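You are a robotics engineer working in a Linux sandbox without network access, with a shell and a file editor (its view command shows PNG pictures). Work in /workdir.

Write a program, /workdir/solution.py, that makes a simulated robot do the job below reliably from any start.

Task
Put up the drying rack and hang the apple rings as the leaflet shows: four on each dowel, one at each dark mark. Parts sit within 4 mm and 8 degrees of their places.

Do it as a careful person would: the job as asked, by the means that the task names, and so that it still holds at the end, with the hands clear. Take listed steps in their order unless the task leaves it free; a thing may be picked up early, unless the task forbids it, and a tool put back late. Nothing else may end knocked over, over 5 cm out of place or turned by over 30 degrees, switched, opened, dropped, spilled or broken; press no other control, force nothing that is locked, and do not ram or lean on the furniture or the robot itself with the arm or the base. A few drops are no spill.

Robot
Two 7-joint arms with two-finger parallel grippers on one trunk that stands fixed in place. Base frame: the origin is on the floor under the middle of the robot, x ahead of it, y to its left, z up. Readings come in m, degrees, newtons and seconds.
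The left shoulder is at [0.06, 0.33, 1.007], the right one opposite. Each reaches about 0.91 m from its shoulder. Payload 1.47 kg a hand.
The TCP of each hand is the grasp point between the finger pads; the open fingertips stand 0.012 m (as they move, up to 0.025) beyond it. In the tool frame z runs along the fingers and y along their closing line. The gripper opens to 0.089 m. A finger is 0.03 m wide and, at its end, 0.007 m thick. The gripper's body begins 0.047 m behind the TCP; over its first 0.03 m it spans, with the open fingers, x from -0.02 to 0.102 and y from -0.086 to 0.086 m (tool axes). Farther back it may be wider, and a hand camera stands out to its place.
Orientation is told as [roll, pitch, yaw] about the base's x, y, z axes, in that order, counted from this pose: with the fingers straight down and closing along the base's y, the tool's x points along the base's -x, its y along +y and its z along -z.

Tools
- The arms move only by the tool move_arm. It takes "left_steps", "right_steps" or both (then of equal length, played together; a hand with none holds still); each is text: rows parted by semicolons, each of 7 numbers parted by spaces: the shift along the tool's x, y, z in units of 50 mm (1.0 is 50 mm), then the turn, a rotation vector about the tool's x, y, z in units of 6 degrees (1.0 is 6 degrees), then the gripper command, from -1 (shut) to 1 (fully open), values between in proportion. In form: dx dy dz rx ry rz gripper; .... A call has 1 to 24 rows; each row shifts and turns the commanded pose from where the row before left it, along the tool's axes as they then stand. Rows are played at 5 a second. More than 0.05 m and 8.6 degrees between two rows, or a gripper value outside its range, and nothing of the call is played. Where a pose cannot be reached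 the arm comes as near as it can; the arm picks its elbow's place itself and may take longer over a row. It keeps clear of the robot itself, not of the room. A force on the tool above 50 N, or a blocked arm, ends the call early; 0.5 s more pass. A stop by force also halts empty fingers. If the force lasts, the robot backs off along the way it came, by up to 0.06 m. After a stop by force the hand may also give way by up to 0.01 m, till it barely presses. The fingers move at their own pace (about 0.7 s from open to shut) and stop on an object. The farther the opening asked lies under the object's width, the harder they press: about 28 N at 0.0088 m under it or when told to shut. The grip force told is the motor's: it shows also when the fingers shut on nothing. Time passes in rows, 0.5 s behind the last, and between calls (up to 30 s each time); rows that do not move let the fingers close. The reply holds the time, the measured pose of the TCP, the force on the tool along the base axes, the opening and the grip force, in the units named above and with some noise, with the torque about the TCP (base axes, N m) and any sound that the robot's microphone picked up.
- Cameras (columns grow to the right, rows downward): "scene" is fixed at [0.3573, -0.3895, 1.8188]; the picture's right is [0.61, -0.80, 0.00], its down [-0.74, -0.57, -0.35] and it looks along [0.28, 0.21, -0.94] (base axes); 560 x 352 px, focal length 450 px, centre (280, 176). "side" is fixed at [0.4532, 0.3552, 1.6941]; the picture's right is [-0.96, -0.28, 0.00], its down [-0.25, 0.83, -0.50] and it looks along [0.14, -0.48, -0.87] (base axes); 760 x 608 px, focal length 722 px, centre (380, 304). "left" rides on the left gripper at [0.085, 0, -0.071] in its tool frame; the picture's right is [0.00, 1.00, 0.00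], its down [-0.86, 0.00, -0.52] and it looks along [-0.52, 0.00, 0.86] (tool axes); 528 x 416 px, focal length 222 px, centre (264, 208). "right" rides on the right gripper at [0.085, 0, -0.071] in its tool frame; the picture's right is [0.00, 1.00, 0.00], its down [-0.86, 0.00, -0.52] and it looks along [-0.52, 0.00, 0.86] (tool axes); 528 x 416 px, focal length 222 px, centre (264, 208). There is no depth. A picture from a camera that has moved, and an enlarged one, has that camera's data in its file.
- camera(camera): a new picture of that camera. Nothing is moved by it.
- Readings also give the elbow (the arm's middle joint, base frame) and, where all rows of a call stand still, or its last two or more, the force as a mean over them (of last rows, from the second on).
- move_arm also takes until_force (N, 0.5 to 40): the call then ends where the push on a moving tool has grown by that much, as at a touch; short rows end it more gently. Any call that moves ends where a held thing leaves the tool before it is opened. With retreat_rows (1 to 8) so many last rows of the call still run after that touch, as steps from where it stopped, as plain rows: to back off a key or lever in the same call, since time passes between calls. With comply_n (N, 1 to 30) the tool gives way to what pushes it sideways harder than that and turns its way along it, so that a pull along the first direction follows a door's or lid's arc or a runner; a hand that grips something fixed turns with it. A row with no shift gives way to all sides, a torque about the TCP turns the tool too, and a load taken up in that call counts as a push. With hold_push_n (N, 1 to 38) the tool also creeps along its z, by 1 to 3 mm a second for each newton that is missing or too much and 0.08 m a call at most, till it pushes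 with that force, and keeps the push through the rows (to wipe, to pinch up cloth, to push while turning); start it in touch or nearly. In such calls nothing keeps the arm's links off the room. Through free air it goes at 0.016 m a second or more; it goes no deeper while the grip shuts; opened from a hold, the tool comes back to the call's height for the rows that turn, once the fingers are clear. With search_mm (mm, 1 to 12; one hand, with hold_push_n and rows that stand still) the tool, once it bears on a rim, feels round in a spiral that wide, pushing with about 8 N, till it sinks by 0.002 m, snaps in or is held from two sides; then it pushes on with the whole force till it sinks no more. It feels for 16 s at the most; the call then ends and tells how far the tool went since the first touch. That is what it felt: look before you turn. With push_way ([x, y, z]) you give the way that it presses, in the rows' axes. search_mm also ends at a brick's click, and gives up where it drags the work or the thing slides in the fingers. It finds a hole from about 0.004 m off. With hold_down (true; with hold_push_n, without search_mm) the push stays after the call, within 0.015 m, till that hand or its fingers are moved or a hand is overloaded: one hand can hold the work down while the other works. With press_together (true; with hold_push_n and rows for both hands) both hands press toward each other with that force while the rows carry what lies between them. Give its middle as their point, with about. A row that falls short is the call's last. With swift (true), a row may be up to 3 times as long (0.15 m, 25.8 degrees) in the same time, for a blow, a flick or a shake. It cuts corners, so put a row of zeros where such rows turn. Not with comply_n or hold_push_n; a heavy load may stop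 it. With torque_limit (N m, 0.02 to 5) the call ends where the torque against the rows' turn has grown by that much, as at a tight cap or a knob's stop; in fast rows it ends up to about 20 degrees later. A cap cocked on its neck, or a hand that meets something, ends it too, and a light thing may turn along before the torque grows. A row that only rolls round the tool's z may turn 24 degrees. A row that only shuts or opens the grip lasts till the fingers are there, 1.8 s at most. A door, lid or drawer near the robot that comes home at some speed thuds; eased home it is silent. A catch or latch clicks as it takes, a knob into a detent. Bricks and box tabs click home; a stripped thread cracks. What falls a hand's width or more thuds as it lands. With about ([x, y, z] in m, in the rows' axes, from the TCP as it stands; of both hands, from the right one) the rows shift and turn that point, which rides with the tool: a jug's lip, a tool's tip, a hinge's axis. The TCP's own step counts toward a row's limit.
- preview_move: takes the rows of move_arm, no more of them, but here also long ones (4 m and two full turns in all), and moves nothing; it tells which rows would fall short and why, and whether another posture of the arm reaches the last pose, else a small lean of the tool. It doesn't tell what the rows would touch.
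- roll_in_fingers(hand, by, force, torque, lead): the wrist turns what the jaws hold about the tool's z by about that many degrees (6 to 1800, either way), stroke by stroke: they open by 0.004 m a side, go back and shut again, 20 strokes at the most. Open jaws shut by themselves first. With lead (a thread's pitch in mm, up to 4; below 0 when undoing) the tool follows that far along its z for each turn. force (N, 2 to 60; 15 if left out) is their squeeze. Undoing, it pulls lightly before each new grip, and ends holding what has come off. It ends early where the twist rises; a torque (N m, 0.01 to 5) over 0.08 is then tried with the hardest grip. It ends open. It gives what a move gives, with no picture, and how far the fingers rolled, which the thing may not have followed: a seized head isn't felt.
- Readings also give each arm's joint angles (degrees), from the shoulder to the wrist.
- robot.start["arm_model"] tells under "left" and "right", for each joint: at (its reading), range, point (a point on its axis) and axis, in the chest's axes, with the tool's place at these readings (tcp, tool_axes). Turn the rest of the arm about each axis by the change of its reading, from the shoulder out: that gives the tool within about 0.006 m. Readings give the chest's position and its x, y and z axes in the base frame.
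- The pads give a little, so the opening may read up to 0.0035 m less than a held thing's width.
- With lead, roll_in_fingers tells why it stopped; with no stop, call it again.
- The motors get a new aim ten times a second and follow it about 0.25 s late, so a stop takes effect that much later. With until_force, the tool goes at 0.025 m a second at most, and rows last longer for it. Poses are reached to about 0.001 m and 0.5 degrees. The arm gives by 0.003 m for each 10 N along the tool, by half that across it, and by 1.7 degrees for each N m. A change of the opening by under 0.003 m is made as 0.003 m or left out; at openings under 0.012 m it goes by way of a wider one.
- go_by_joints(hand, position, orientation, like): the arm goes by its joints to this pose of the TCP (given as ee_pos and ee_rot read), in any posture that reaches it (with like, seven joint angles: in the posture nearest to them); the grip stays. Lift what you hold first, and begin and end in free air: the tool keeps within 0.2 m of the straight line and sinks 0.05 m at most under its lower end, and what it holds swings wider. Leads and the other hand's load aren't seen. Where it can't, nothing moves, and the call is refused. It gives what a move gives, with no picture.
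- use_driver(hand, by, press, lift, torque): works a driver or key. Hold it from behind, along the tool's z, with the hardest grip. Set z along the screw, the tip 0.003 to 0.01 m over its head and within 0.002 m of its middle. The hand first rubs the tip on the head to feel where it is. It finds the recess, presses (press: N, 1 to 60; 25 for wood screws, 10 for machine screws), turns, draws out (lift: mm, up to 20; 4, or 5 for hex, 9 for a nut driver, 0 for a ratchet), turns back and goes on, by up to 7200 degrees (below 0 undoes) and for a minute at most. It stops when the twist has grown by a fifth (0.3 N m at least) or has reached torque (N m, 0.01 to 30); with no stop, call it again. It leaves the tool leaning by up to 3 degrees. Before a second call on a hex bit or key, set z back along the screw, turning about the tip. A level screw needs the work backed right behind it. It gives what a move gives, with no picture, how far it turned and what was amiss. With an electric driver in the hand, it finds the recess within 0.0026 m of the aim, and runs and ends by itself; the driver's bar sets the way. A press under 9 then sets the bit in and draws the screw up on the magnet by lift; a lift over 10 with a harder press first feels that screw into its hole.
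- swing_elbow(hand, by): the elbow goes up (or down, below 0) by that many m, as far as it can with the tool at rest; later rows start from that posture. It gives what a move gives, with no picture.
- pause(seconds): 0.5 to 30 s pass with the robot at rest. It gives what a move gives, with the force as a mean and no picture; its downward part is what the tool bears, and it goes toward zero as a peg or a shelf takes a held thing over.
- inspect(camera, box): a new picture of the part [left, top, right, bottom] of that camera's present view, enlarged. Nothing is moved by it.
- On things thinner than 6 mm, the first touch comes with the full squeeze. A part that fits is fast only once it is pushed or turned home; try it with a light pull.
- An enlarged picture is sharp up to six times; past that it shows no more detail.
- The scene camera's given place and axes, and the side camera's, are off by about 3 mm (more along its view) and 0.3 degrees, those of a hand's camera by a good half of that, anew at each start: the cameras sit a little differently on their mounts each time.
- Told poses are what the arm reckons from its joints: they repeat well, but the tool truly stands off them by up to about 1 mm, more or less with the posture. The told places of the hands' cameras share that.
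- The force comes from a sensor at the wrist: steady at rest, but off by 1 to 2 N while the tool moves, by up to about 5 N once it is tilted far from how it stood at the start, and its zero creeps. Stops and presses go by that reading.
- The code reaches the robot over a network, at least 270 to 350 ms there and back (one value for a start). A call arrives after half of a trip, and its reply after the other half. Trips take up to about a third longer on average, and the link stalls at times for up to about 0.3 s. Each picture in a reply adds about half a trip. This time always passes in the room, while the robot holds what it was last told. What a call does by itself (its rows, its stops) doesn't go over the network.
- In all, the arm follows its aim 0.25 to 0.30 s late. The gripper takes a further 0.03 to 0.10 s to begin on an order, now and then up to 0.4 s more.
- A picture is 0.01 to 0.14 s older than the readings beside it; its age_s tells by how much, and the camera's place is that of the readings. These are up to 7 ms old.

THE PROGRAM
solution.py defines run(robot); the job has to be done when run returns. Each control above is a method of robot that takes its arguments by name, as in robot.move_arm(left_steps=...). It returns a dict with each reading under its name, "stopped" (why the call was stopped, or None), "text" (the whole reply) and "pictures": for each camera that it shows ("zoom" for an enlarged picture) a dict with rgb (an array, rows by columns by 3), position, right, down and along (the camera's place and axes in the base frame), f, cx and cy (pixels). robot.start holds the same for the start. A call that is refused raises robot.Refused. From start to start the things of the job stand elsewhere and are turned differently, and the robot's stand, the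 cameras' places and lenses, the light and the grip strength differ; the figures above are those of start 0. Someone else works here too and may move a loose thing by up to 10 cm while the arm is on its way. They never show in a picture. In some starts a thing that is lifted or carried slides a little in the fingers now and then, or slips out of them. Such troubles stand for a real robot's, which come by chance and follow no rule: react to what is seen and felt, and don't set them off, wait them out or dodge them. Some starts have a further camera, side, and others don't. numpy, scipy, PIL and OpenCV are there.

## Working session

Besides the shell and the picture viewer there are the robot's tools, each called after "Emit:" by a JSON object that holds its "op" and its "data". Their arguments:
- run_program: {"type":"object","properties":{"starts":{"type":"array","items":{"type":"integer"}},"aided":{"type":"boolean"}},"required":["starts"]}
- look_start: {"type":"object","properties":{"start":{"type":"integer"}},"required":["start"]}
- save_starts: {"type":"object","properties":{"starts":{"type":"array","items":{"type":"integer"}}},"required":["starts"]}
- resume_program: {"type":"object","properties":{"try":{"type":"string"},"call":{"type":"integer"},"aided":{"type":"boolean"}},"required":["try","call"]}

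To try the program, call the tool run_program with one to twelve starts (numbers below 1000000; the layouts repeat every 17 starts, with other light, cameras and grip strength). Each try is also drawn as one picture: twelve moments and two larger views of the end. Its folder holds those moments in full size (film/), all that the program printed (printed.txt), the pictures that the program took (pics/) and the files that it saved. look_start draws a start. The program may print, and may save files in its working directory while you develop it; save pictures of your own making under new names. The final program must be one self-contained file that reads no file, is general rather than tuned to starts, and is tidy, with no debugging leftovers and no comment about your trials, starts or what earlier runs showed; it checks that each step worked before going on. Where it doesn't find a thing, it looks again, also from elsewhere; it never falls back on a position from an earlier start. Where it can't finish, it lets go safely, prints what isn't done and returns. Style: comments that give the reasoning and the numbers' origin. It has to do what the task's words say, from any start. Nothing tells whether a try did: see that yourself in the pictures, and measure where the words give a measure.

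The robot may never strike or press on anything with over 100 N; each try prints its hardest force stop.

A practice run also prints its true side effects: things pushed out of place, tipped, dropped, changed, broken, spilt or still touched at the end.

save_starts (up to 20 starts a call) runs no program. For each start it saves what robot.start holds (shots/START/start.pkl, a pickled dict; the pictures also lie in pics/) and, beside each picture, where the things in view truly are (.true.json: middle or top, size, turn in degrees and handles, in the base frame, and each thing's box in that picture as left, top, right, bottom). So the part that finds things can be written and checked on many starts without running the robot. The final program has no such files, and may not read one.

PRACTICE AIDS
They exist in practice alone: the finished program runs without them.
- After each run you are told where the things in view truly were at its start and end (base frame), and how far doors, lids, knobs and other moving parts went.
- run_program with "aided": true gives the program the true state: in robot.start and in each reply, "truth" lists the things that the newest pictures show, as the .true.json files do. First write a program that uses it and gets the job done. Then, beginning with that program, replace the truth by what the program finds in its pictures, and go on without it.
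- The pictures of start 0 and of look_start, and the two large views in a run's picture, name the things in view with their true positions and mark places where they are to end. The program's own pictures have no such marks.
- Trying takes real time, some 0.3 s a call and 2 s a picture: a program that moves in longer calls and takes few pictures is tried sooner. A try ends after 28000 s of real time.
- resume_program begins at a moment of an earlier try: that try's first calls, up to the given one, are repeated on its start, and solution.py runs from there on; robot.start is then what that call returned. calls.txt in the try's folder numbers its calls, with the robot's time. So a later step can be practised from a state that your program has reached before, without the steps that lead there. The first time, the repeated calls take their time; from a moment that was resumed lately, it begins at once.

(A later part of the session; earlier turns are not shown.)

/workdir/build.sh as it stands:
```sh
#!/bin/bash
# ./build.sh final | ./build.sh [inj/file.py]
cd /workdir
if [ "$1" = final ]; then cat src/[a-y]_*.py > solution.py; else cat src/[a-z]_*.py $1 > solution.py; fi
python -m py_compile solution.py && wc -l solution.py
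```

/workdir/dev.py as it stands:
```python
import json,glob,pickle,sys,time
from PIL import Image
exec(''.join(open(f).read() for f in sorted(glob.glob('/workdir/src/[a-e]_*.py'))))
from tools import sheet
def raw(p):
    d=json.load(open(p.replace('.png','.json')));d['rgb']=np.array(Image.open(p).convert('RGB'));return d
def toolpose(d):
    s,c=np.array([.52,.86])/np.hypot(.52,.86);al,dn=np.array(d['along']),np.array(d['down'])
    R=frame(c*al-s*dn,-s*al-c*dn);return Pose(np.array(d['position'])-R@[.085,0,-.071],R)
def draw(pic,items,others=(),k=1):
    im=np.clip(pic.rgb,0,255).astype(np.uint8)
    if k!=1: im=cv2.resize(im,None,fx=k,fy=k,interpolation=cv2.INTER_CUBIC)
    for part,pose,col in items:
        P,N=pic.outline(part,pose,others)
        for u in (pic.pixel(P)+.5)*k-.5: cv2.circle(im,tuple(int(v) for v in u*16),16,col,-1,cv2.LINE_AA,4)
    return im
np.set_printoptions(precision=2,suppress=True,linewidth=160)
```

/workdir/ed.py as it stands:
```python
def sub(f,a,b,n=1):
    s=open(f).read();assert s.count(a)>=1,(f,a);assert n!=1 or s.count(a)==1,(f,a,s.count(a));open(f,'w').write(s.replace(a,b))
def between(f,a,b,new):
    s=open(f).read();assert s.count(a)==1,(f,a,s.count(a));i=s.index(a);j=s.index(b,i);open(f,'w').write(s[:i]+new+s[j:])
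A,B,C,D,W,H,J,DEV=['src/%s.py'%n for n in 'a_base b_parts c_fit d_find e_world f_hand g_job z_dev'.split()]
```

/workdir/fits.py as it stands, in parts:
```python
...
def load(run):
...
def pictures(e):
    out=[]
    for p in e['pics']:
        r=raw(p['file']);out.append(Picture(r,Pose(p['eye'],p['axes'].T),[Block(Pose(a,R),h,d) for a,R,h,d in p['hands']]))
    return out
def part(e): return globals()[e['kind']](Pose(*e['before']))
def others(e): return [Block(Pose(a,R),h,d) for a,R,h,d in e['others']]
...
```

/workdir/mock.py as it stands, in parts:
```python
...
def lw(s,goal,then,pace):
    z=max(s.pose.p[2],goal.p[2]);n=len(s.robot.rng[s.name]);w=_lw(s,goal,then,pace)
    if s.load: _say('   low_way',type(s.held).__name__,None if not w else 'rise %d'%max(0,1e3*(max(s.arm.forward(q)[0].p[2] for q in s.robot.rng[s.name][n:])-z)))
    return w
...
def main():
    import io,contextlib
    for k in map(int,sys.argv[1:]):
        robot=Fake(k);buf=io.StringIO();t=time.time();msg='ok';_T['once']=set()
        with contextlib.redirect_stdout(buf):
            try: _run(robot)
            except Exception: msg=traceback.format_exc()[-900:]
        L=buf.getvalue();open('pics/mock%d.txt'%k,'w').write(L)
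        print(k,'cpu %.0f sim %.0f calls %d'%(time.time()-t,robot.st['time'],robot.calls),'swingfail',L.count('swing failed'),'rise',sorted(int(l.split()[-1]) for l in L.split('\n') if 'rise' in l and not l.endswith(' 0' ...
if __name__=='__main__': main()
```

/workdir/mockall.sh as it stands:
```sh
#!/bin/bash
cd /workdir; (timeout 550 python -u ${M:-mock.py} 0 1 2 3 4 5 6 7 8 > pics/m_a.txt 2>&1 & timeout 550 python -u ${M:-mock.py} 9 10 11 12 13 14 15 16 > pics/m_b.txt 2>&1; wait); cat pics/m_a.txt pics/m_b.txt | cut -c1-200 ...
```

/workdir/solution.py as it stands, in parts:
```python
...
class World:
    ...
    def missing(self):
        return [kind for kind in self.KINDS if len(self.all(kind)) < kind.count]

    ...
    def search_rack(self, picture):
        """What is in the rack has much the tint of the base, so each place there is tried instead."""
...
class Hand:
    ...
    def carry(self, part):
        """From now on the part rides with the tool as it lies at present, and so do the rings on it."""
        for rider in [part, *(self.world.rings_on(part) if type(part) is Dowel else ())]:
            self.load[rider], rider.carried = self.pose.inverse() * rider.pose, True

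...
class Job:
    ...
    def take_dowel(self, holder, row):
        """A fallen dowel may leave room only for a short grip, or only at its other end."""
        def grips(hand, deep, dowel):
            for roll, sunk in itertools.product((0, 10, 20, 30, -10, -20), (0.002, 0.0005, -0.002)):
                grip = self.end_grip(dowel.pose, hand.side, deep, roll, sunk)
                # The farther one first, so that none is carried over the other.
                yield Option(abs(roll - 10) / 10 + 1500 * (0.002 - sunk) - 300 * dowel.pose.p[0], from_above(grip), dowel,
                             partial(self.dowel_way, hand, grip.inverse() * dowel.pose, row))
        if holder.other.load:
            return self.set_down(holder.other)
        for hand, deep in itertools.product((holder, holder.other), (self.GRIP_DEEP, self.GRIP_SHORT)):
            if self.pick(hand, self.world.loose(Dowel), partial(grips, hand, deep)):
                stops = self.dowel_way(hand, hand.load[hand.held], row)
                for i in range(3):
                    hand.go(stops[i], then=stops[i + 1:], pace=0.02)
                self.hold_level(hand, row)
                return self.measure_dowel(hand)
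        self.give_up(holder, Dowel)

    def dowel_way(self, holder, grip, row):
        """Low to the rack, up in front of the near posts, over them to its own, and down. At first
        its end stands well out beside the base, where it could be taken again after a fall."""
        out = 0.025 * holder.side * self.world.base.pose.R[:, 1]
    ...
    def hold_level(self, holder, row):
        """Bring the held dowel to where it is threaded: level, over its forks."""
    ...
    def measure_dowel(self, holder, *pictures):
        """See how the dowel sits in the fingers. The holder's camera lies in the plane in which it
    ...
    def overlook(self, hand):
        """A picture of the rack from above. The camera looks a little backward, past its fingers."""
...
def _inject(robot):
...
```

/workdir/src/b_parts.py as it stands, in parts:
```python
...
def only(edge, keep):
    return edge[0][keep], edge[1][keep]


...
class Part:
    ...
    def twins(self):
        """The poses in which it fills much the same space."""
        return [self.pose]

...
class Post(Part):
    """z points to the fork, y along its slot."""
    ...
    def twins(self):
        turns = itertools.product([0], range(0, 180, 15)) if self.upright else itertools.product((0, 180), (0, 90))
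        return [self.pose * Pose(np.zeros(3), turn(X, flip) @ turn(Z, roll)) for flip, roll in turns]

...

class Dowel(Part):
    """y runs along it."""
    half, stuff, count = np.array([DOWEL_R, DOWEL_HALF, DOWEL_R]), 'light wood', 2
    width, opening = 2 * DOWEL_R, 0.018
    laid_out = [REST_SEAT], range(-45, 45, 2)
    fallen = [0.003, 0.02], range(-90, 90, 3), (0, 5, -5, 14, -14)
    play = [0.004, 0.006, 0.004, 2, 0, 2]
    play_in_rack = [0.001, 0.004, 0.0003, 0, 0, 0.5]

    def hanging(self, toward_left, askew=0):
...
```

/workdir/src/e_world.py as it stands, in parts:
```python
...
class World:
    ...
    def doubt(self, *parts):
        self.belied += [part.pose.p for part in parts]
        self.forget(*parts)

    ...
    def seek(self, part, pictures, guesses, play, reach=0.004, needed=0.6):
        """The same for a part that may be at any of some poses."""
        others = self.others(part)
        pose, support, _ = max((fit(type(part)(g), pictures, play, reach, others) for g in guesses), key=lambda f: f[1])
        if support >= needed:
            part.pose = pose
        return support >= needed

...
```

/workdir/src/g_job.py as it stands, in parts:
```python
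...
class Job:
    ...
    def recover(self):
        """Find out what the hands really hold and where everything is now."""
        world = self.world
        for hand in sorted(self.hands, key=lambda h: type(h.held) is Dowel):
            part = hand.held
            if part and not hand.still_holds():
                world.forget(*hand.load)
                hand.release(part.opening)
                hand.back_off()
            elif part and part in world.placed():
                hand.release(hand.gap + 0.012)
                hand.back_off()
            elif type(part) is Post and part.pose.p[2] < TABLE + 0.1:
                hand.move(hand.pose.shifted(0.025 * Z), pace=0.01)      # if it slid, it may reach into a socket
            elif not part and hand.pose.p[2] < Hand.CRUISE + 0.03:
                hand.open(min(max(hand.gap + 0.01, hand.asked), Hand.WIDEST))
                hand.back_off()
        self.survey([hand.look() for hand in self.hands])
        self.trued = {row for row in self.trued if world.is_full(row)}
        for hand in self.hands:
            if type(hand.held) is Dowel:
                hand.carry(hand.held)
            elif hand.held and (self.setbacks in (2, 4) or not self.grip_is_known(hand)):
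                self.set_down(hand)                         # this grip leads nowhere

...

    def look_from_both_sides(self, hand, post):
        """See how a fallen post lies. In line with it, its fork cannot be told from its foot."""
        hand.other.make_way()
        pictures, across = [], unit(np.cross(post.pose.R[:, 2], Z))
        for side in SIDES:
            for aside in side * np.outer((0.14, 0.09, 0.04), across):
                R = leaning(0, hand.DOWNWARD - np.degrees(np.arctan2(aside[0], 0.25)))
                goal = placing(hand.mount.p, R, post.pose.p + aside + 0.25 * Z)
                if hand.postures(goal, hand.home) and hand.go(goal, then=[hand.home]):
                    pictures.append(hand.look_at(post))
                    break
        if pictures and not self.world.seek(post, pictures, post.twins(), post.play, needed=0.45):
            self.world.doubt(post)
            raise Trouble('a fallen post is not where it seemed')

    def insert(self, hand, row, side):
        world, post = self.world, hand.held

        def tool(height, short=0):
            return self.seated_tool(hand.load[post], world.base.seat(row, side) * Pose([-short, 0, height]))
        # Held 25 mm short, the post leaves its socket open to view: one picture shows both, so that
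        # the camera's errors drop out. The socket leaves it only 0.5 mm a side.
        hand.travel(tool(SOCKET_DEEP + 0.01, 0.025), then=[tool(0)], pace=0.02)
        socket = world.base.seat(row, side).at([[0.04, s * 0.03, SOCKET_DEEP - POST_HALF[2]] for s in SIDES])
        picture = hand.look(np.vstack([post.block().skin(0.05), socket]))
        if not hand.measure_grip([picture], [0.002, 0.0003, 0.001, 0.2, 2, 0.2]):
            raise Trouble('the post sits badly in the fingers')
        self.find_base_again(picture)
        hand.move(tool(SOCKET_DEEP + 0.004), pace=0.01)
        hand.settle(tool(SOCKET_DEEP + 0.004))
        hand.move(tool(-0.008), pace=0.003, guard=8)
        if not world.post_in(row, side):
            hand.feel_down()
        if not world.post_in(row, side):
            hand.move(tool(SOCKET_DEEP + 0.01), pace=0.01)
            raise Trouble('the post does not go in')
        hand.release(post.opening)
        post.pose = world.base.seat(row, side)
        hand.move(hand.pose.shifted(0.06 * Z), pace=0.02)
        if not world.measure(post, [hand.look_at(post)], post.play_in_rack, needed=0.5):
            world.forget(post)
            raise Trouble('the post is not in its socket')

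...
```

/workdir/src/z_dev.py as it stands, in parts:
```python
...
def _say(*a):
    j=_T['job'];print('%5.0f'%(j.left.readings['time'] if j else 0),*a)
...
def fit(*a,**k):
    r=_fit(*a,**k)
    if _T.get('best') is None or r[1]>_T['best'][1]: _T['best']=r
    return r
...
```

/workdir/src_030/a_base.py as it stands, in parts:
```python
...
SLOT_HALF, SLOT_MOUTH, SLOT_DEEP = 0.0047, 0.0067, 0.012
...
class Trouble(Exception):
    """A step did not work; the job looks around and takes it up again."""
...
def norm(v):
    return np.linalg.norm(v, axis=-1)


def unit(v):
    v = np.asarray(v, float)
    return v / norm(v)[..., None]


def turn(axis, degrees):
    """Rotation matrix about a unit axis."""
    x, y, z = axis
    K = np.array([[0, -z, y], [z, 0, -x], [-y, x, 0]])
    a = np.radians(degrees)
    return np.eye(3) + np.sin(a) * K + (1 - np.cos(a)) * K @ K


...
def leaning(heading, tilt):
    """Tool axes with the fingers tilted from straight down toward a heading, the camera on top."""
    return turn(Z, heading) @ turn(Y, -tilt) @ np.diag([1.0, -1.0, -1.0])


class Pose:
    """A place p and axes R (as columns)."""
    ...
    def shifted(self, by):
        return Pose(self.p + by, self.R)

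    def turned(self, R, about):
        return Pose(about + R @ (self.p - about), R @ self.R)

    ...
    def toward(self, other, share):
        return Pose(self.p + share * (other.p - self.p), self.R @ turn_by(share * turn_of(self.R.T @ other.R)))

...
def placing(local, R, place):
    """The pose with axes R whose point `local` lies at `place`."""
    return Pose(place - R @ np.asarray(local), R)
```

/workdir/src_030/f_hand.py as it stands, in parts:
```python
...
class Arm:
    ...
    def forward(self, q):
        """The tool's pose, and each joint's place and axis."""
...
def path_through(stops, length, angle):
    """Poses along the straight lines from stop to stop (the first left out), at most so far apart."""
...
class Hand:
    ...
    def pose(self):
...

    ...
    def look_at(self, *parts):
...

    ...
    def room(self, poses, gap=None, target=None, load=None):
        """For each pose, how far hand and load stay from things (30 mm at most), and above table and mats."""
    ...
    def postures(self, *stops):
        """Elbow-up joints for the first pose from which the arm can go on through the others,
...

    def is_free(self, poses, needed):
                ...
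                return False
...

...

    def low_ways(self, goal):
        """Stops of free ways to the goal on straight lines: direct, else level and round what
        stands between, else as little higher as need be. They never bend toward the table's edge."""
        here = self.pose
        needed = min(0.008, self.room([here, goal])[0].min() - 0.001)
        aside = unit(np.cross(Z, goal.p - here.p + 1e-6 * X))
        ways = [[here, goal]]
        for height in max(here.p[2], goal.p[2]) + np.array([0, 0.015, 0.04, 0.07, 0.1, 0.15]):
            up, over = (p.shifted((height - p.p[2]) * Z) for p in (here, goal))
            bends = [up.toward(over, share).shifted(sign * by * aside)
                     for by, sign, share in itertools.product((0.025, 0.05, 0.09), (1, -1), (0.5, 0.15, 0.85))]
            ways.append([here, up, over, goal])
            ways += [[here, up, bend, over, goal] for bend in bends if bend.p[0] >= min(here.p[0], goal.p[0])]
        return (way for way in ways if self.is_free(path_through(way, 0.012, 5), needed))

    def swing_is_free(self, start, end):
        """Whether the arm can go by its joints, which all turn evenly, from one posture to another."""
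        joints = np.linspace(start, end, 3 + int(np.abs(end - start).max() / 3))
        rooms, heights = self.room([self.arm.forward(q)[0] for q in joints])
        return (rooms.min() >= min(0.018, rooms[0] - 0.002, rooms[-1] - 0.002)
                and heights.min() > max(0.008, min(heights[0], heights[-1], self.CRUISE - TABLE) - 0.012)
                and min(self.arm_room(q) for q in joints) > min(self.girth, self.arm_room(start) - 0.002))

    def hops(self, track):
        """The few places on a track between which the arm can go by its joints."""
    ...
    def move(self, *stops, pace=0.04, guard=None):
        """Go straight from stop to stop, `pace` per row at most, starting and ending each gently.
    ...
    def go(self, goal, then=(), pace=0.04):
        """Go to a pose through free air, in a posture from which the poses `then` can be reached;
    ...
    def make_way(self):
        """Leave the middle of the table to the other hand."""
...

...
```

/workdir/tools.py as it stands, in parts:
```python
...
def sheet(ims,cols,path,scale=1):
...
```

View /workdir/pics/f.png

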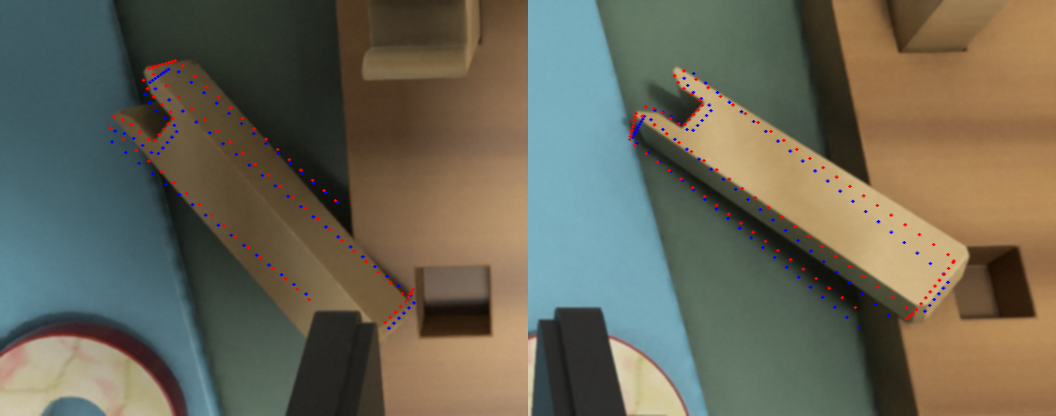

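```bash
cd /workdir && python - <<'E'
from ed import *
between(H,"    def low_ways(self, goal):","    def swing_is_free",'''    def low_ways(self, goal):
        """Stops of free ways to the goal on straight lines: direct, else level and round what
        stands between, else as little higher as need be. They never bend toward the table's edge,
        and a load that has to go up does so as far from that edge as it can."""
        here = self.pose
        needed = min(0.008, self.room([here, goal])[0].min() - 0.001)
        aside = unit(np.cross(Z, goal.p - here.p + 1e-6 * X))
        rise = (goal.p[2] - here.p[2]) * Z
        ways = []
        if self.load and rise[2] > 0.008 and here.p[0] < min(0.65, goal.p[0] - 0.05):
            bends = [here.toward(goal.shifted(-rise), share).shifted(by * aside)
                     for share, by in itertools.product(np.arange(0.2, 0.9, 0.1), np.arange(-0.06, 0.061, 0.02))]
            ways += [[here, bend, bend.shifted(rise), goal] for bend in sorted(bends, key=lambda b: -min(b.p[0], 0.65))
                     if bend.p[0] > here.p[0] + 0.01]
        ways.append([here, goal])
        for height in max(here.p[2], goal.p[2]) + np.array([0, 0.015, 0.04, 0.07, 0.1, 0.15]):
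            up, over = (p.shifted((height - p.p[2]) * Z) for p in (here, goal))
            bends = [up.toward(over, share).shifted(sign * by * aside)
                     for by, sign, share in itertools.product((0.025, 0.05, 0.09), (1, -1), (0.5, 0.15, 0.85))]
            ways.append([here, up, over, goal])
            ways += [[here, up, bend, over, goal] for bend in bends if bend.p[0] >= min(here.p[0], goal.p[0])]
        return (way for way in ways if self.is_free(path_through(way, 0.012, 5), needed))

''')
sub(J,"""        if pictures and not self.world.seek(post, pictures, post.twins(), post.play, needed=0.45):
""","""        # It may lean on something with one end, and be rolled too.
        guesses = [(twin * Pose(np.zeros(3), turn(Z, roll))).turned(turn(across, tilt), twin.p).shifted(0.006 * abs(np.sign(tilt)) * Z)
                   for twin in post.twins() for roll in (0, 30, 60) for tilt in (0, -14, 14)]
        if pictures and not self.world.seek(post, pictures, guesses, [0.005] * 3 + [8, 8, 15], 0.008, 0.5):
""")
sub(J,"hand.move(hand.pose.shifted(0.025 * Z), pace=0.01)      # if it slid","hand.move(hand.pose.shifted(0.02 * Z), pace=0.01)       # if it slid")
sub('mock.py',"""    if s.load: _say('   low_way',""","""    if type(s.held) is Post and w:
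        F=np.array([(s.arm.forward(q)[0]*s.load[s.held]).p for q in s.robot.rng[s.name][n:]]);hi=F[F[:,2]>.793+.02]
        if len(hi) and s.pose.p[0]>.66: _say('   HIGHX %d'%(1e3*hi[:,0].min()))
    if s.load: _say('   low_way',""")
sub('mock.py',"'fetch',L.count('> fetch'),msg","'fetch',L.count('> fetch'),'highx',*[l.split()[-1] for l in L.split('\\n') if 'HIGHX' in l],msg")
E
cat > t4.py <<'E'
from dev import *
import fits,itertools
ims=[]
for run in sorted(glob.glob('runs/031*')):
    run=run[5:];L=fits.load(run);seen=[]
    for e in L:
        if e['who']!='look_from_both_sides' or any(norm(e['before'][0]-s)<.01 for s in seen): continue
        seen.append(e['before'][0]);P=fits.pictures(e);O=fits.others(e);post=fits.part(e);across=unit(np.cross(post.pose.R[:,2],Z));out=[]
        for twin in post.twins():
            G=[(twin*Pose(np.zeros(3),turn(Z,roll))).turned(turn(across,tilt),twin.p).shifted(.006*abs(np.sign(tilt))*Z) for roll in (0,30,60) for tilt in (0,-14,14)]
            out+=[fit(Post(g),P,[.005]*3+[8,8,15],.008,O) for g in G]
        b=max(out,key=lambda f:f[1]);rival=max((f for f in out if f[0].R[:,2]@b[0].R[:,2]<0 or abs(f[0].R[:,1]@b[0].R[:,1])<.7),key=lambda f:f[1])
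        print(run,e['n'],len(P),'was %.2f'%e['support'],'now %.2f/%d rival %.2f/%d'%(*b[1:],*rival[1:]),'flip' if rival[0].R[:,2]@b[0].R[:,2]<0 else 'roll','err',((b[0].p-e['truth']['centre'])*1e3).round(1),b[0].R[:,2],e['truth']['tilt'])
        ims.append(draw(P[0],[(post,b[0],(255,0,0))],O))
sheet(ims,5,'pics/f.png',.55)
E
python t4.py; ./build.sh
```

```text
031_start86 4 2 was 0.69 now 0.67/212 rival 0.67/212 roll err [-0.3  0.4  0.1] [ 0.99  0.17 -0.  ] 90
031_start86 7 2 was 0.73 now 0.71/212 rival 0.70/212 roll err [-0.7  0.3  0.4] [1. 0. 0.] 90
031_start86 21 2 was 0.63 now 0.75/196 rival 0.65/191 flip err [ 0.2 -1.8  0.1] [-0.56  0.83  0.01] 90
031_start89 8 2 was 0.69 now 0.69/225 rival 0.59/230 roll err [-1.2 -0.6 -0.2] [0.95 0.25 0.19] 79
031_start89 18 2 was 0.72 now 0.73/183 rival 0.65/181 roll err [ 0.1 -1.2 -0.4] [-0.18  0.98  0.  ] 90
031_start90 8 2 was 0.33 now 0.80/213 rival 0.67/203 flip err [ 0.1 -1.3  1.9] [ 0.7   0.67 -0.24] 104
031_start91 6 2 was 0.72 now 0.67/172 rival 0.64/172 flip err [-0.1 -0.6  0.2] [-0.63  0.78  0.  ] 90
031_start91 20 2 was 0.72 now 0.70/212 rival 0.67/212 flip err [-1.7  1.1 -0.3] [-1.   -0.06  0.01] 90
031_start91 25 2 was 0.85 now 0.87/202 rival 0.82/203 flip err [-1.9  0.6 -2.4] [-0.03 -1.   -0.  ] 90
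031_start92 6 1 was 0.71 now 0.76/122 rival 0.74/104 roll err [ 3.8 -4.2  3.5] [ 0.38  0.72 -0.58] 90
031_start92 21 2 was 0.69 now 0.69/212 rival 0.68/212 roll err [-2.8  1.8  1. ] [1.   0.05 0.  ] 90
031_start93 4 2 was 0.69 now 0.68/212 rival 0.62/212 flip err [-1.3 -0.7  1.1] [0.97 0.23 0.01] 90
031_start93 7 2 was 0.74 now 0.75/212 rival 0.66/212 roll err [-1.3 -1.   0.4] [1.   0.01 0.  ] 90
031_start93 25 2 was 0.73 now 0.69/204 rival 0.68/205 roll err [-0.8 -0.1  0.4] [-0.98  0.18 -0.09] 95
031_start94 4 2 was 0.69 now 0.68/212 rival 0.64/212 roll err [0.8 0.6 0.9] [-0.91 -0.41 -0.  ] 90
031_start94 18 2 was 0.76 now 0.74/208 rival 0.72/208 roll err [ 0.3  1.5 -0.1] [-0.02 -1.    0.  ] 90
2315 solution.py
```

View /workdir/pics/f.png

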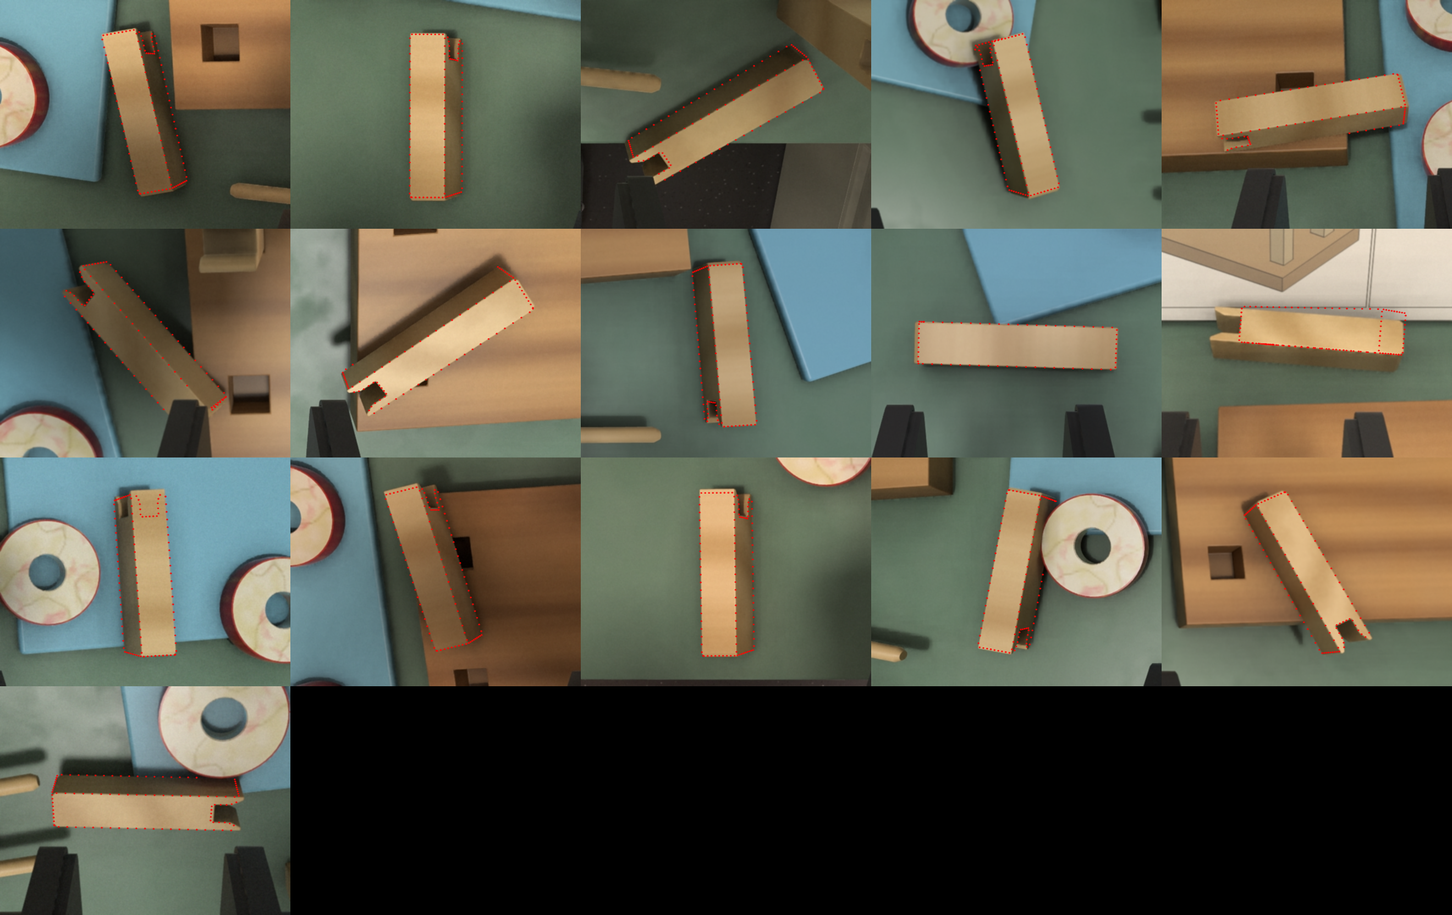

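```bash
cd /workdir && python - <<'E'
from ed import *
sub(B,'''class Dowel(Part):
''','''class Slot(Post):
    """Only the edges of a post's slot: they alone tell its ends, and its faces, apart."""

    def edges(self, eye):
        found = super().edges(eye)
        return only(found, (np.abs(found[0][:, 0]) < SLOT_MOUTH) & (found[0][:, 2] > 0))


class Dowel(Part):
''')
between(J,"    def look_from_both_sides(self","    def insert(self",'''    def look_from_both_sides(self, hand, post):
        """See how a fallen post lies. In line with it, its fork cannot be told from its foot."""
        world, pictures, across = self.world, [], unit(np.cross(post.pose.R[:, 2], Z))
        hand.other.make_way()
        for side in SIDES:
            for aside in side * np.outer((0.14, 0.09, 0.04, -0.01, -0.06), across):
                R = leaning(0, hand.DOWNWARD - np.degrees(np.arctan2(aside[0], 0.25)))
                goal = placing(hand.mount.p, R, post.pose.p + aside + 0.25 * Z)
                if hand.postures(goal, hand.home) and hand.go(goal, then=[hand.home]):
                    pictures.append(hand.look_at(post))
                    break
        if len(pictures) < 2:
            return
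        # It may lean on something with one end, and be rolled too.
        guesses = [Pose(twin.p + 0.006 * Z * (tilt != 0), turn(across, tilt) @ twin.R @ turn(Z, roll))
                   for twin in post.twins() for roll in (0, 30, 60) for tilt in (0, -14, 14)]
        if not world.seek(post, pictures, guesses, [0.005] * 3 + [8, 8, 15], 0.008, 0.5):
            world.doubt(post)
            raise Trouble('a fallen post is not where it seemed')

        def evidence(twin):
            _, support, count = fit(Slot(twin), pictures, [0.0003, 0.0003, 0.001, 0, 0, 0], 0.002, world.others(post))
            return count * (support - 0.3)      # by chance, a third of the points find an edge
        post.pose = max(post.twins(), key=evidence)

''')
sub('t4.py',"        print(run,e['n']","        ev=[fit(Slot(t),P,[.0003,.0003,.001,0,0,0],.002,O)[1:] for t in Post(b[0]).twins()];print(run[-2:],e['n'],*['%.2f/%d=%.0f'%(s,c,c*(s-.3)) for s,c in ev])\n        if 0: print(run,e['n']")
E
python t4.py; ./build.sh; NOISE=1 ./mockall.sh | sed 's/ calls.*noway/ noway/; s/MOCK 0 elb.*fetch/fetch/'
```

```text
86 4 0.87/30=17 0.00/30=-9 0.10/30=-6 0.01/30=-9
86 7 0.87/30=17 0.01/30=-9 0.09/30=-6 0.01/30=-9
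86 21 0.75/28=13 0.23/24=-2 0.01/30=-9 0.22/27=-2
89 8 0.60/32=10 0.00/38=-11 0.03/30=-8 0.00/30=-9
89 18 0.62/30=10 0.01/30=-9 0.03/30=-8 0.00/30=-9
90 8 0.96/30=20 0.21/30=-3 0.00/26=-8 0.20/26=-3
91 6 0.99/30=21 0.04/30=-8 0.01/30=-9 0.03/30=-8
91 20 0.80/30=15 0.01/30=-9 0.11/30=-6 0.00/30=-9
91 25 0.91/15=9 0.00/30=-9 0.01/15=-4 0.00/30=-9
92 6 0.98/14=9 0.00/15=-4 0.78/19=9 0.09/39=-8
92 21 0.02/30=-9 0.85/30=17 0.02/30=-8 0.08/30=-7
93 4 0.61/30=9 0.00/30=-9 0.09/30=-6 0.01/30=-9
93 7 0.77/30=14 0.00/30=-9 0.05/30=-7 0.01/30=-9
93 25 0.83/30=16 0.01/30=-9 0.03/25=-7 0.00/30=-9
94 4 0.98/30=20 0.01/30=-9 0.00/30=-9 0.05/30=-8
94 18 0.98/30=20 0.12/30=-5 0.01/30=-9 0.04/30=-8
2330 solution.py
0 cpu 40 sim 653 noway 0 fetch 0 highx 737 735 ok
1 cpu 31 sim 784 noway 0 fetch 0 highx 735 530 ok
2 cpu 32 sim 855 noway 0 fetch 0 highx 730 728 ok
3 cpu 40 sim 707 noway 0 fetch 0 highx 727 751 675 ok
4 cpu 29 sim 700 noway 0 fetch 0 highx 731 738 ok
5 cpu 34 sim 714 noway 0 fetch 0 highx 745 643 752 676 ok
6 cpu 36 sim 715 noway 0 fetch 0 highx 727 744 668 ok
7 cpu 39 sim 589 noway 0 fetch 0 highx 732 739 ok
8 cpu 36 sim 675 noway 0 fetch 0 highx 721 735 ok
9 cpu 29 sim 662 noway 0 fetch 0 highx 724 731 ok
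10 cpu 34 sim 783 noway 0 fetch 0 highx 745 670 724 ok
11 cpu 33 sim 857 noway 0 fetch 0 highx 741 665 754 679 ok
12 cpu 39 sim 721 noway 0 fetch 0 highx 754 679 678 ok
13 cpu 29 sim 692 noway 0 fetch 0 highx 723 733 ok
14 cpu 28 sim 710 noway 0 fetch 0 highx 756 646 758 656 ok
15 cpu 43 sim 744 noway 0 fetch 0 highx 722 752 677 ok
16 cpu 35 sim 596 noway 1 fetch 0 highx 729 ok
```

```bash
cd /workdir && python - <<'E'
from ed import *
sub(J,"""                self.hold_level(hand, row)
                return self.measure_dowel(hand)
""","""                self.hold_level(hand, row)
                self.measure_dowel(hand)
                if Ring in self.world.missing():        # if it had fallen, they may have stayed on it
                    self.world.search_rack(self.overlook(hand.other))
                    hand.carry(hand.held)
                return
""")
E
./build.sh; grep -c "_inject(robot):" solution.py
```

```text
2334 solution.py
0
```

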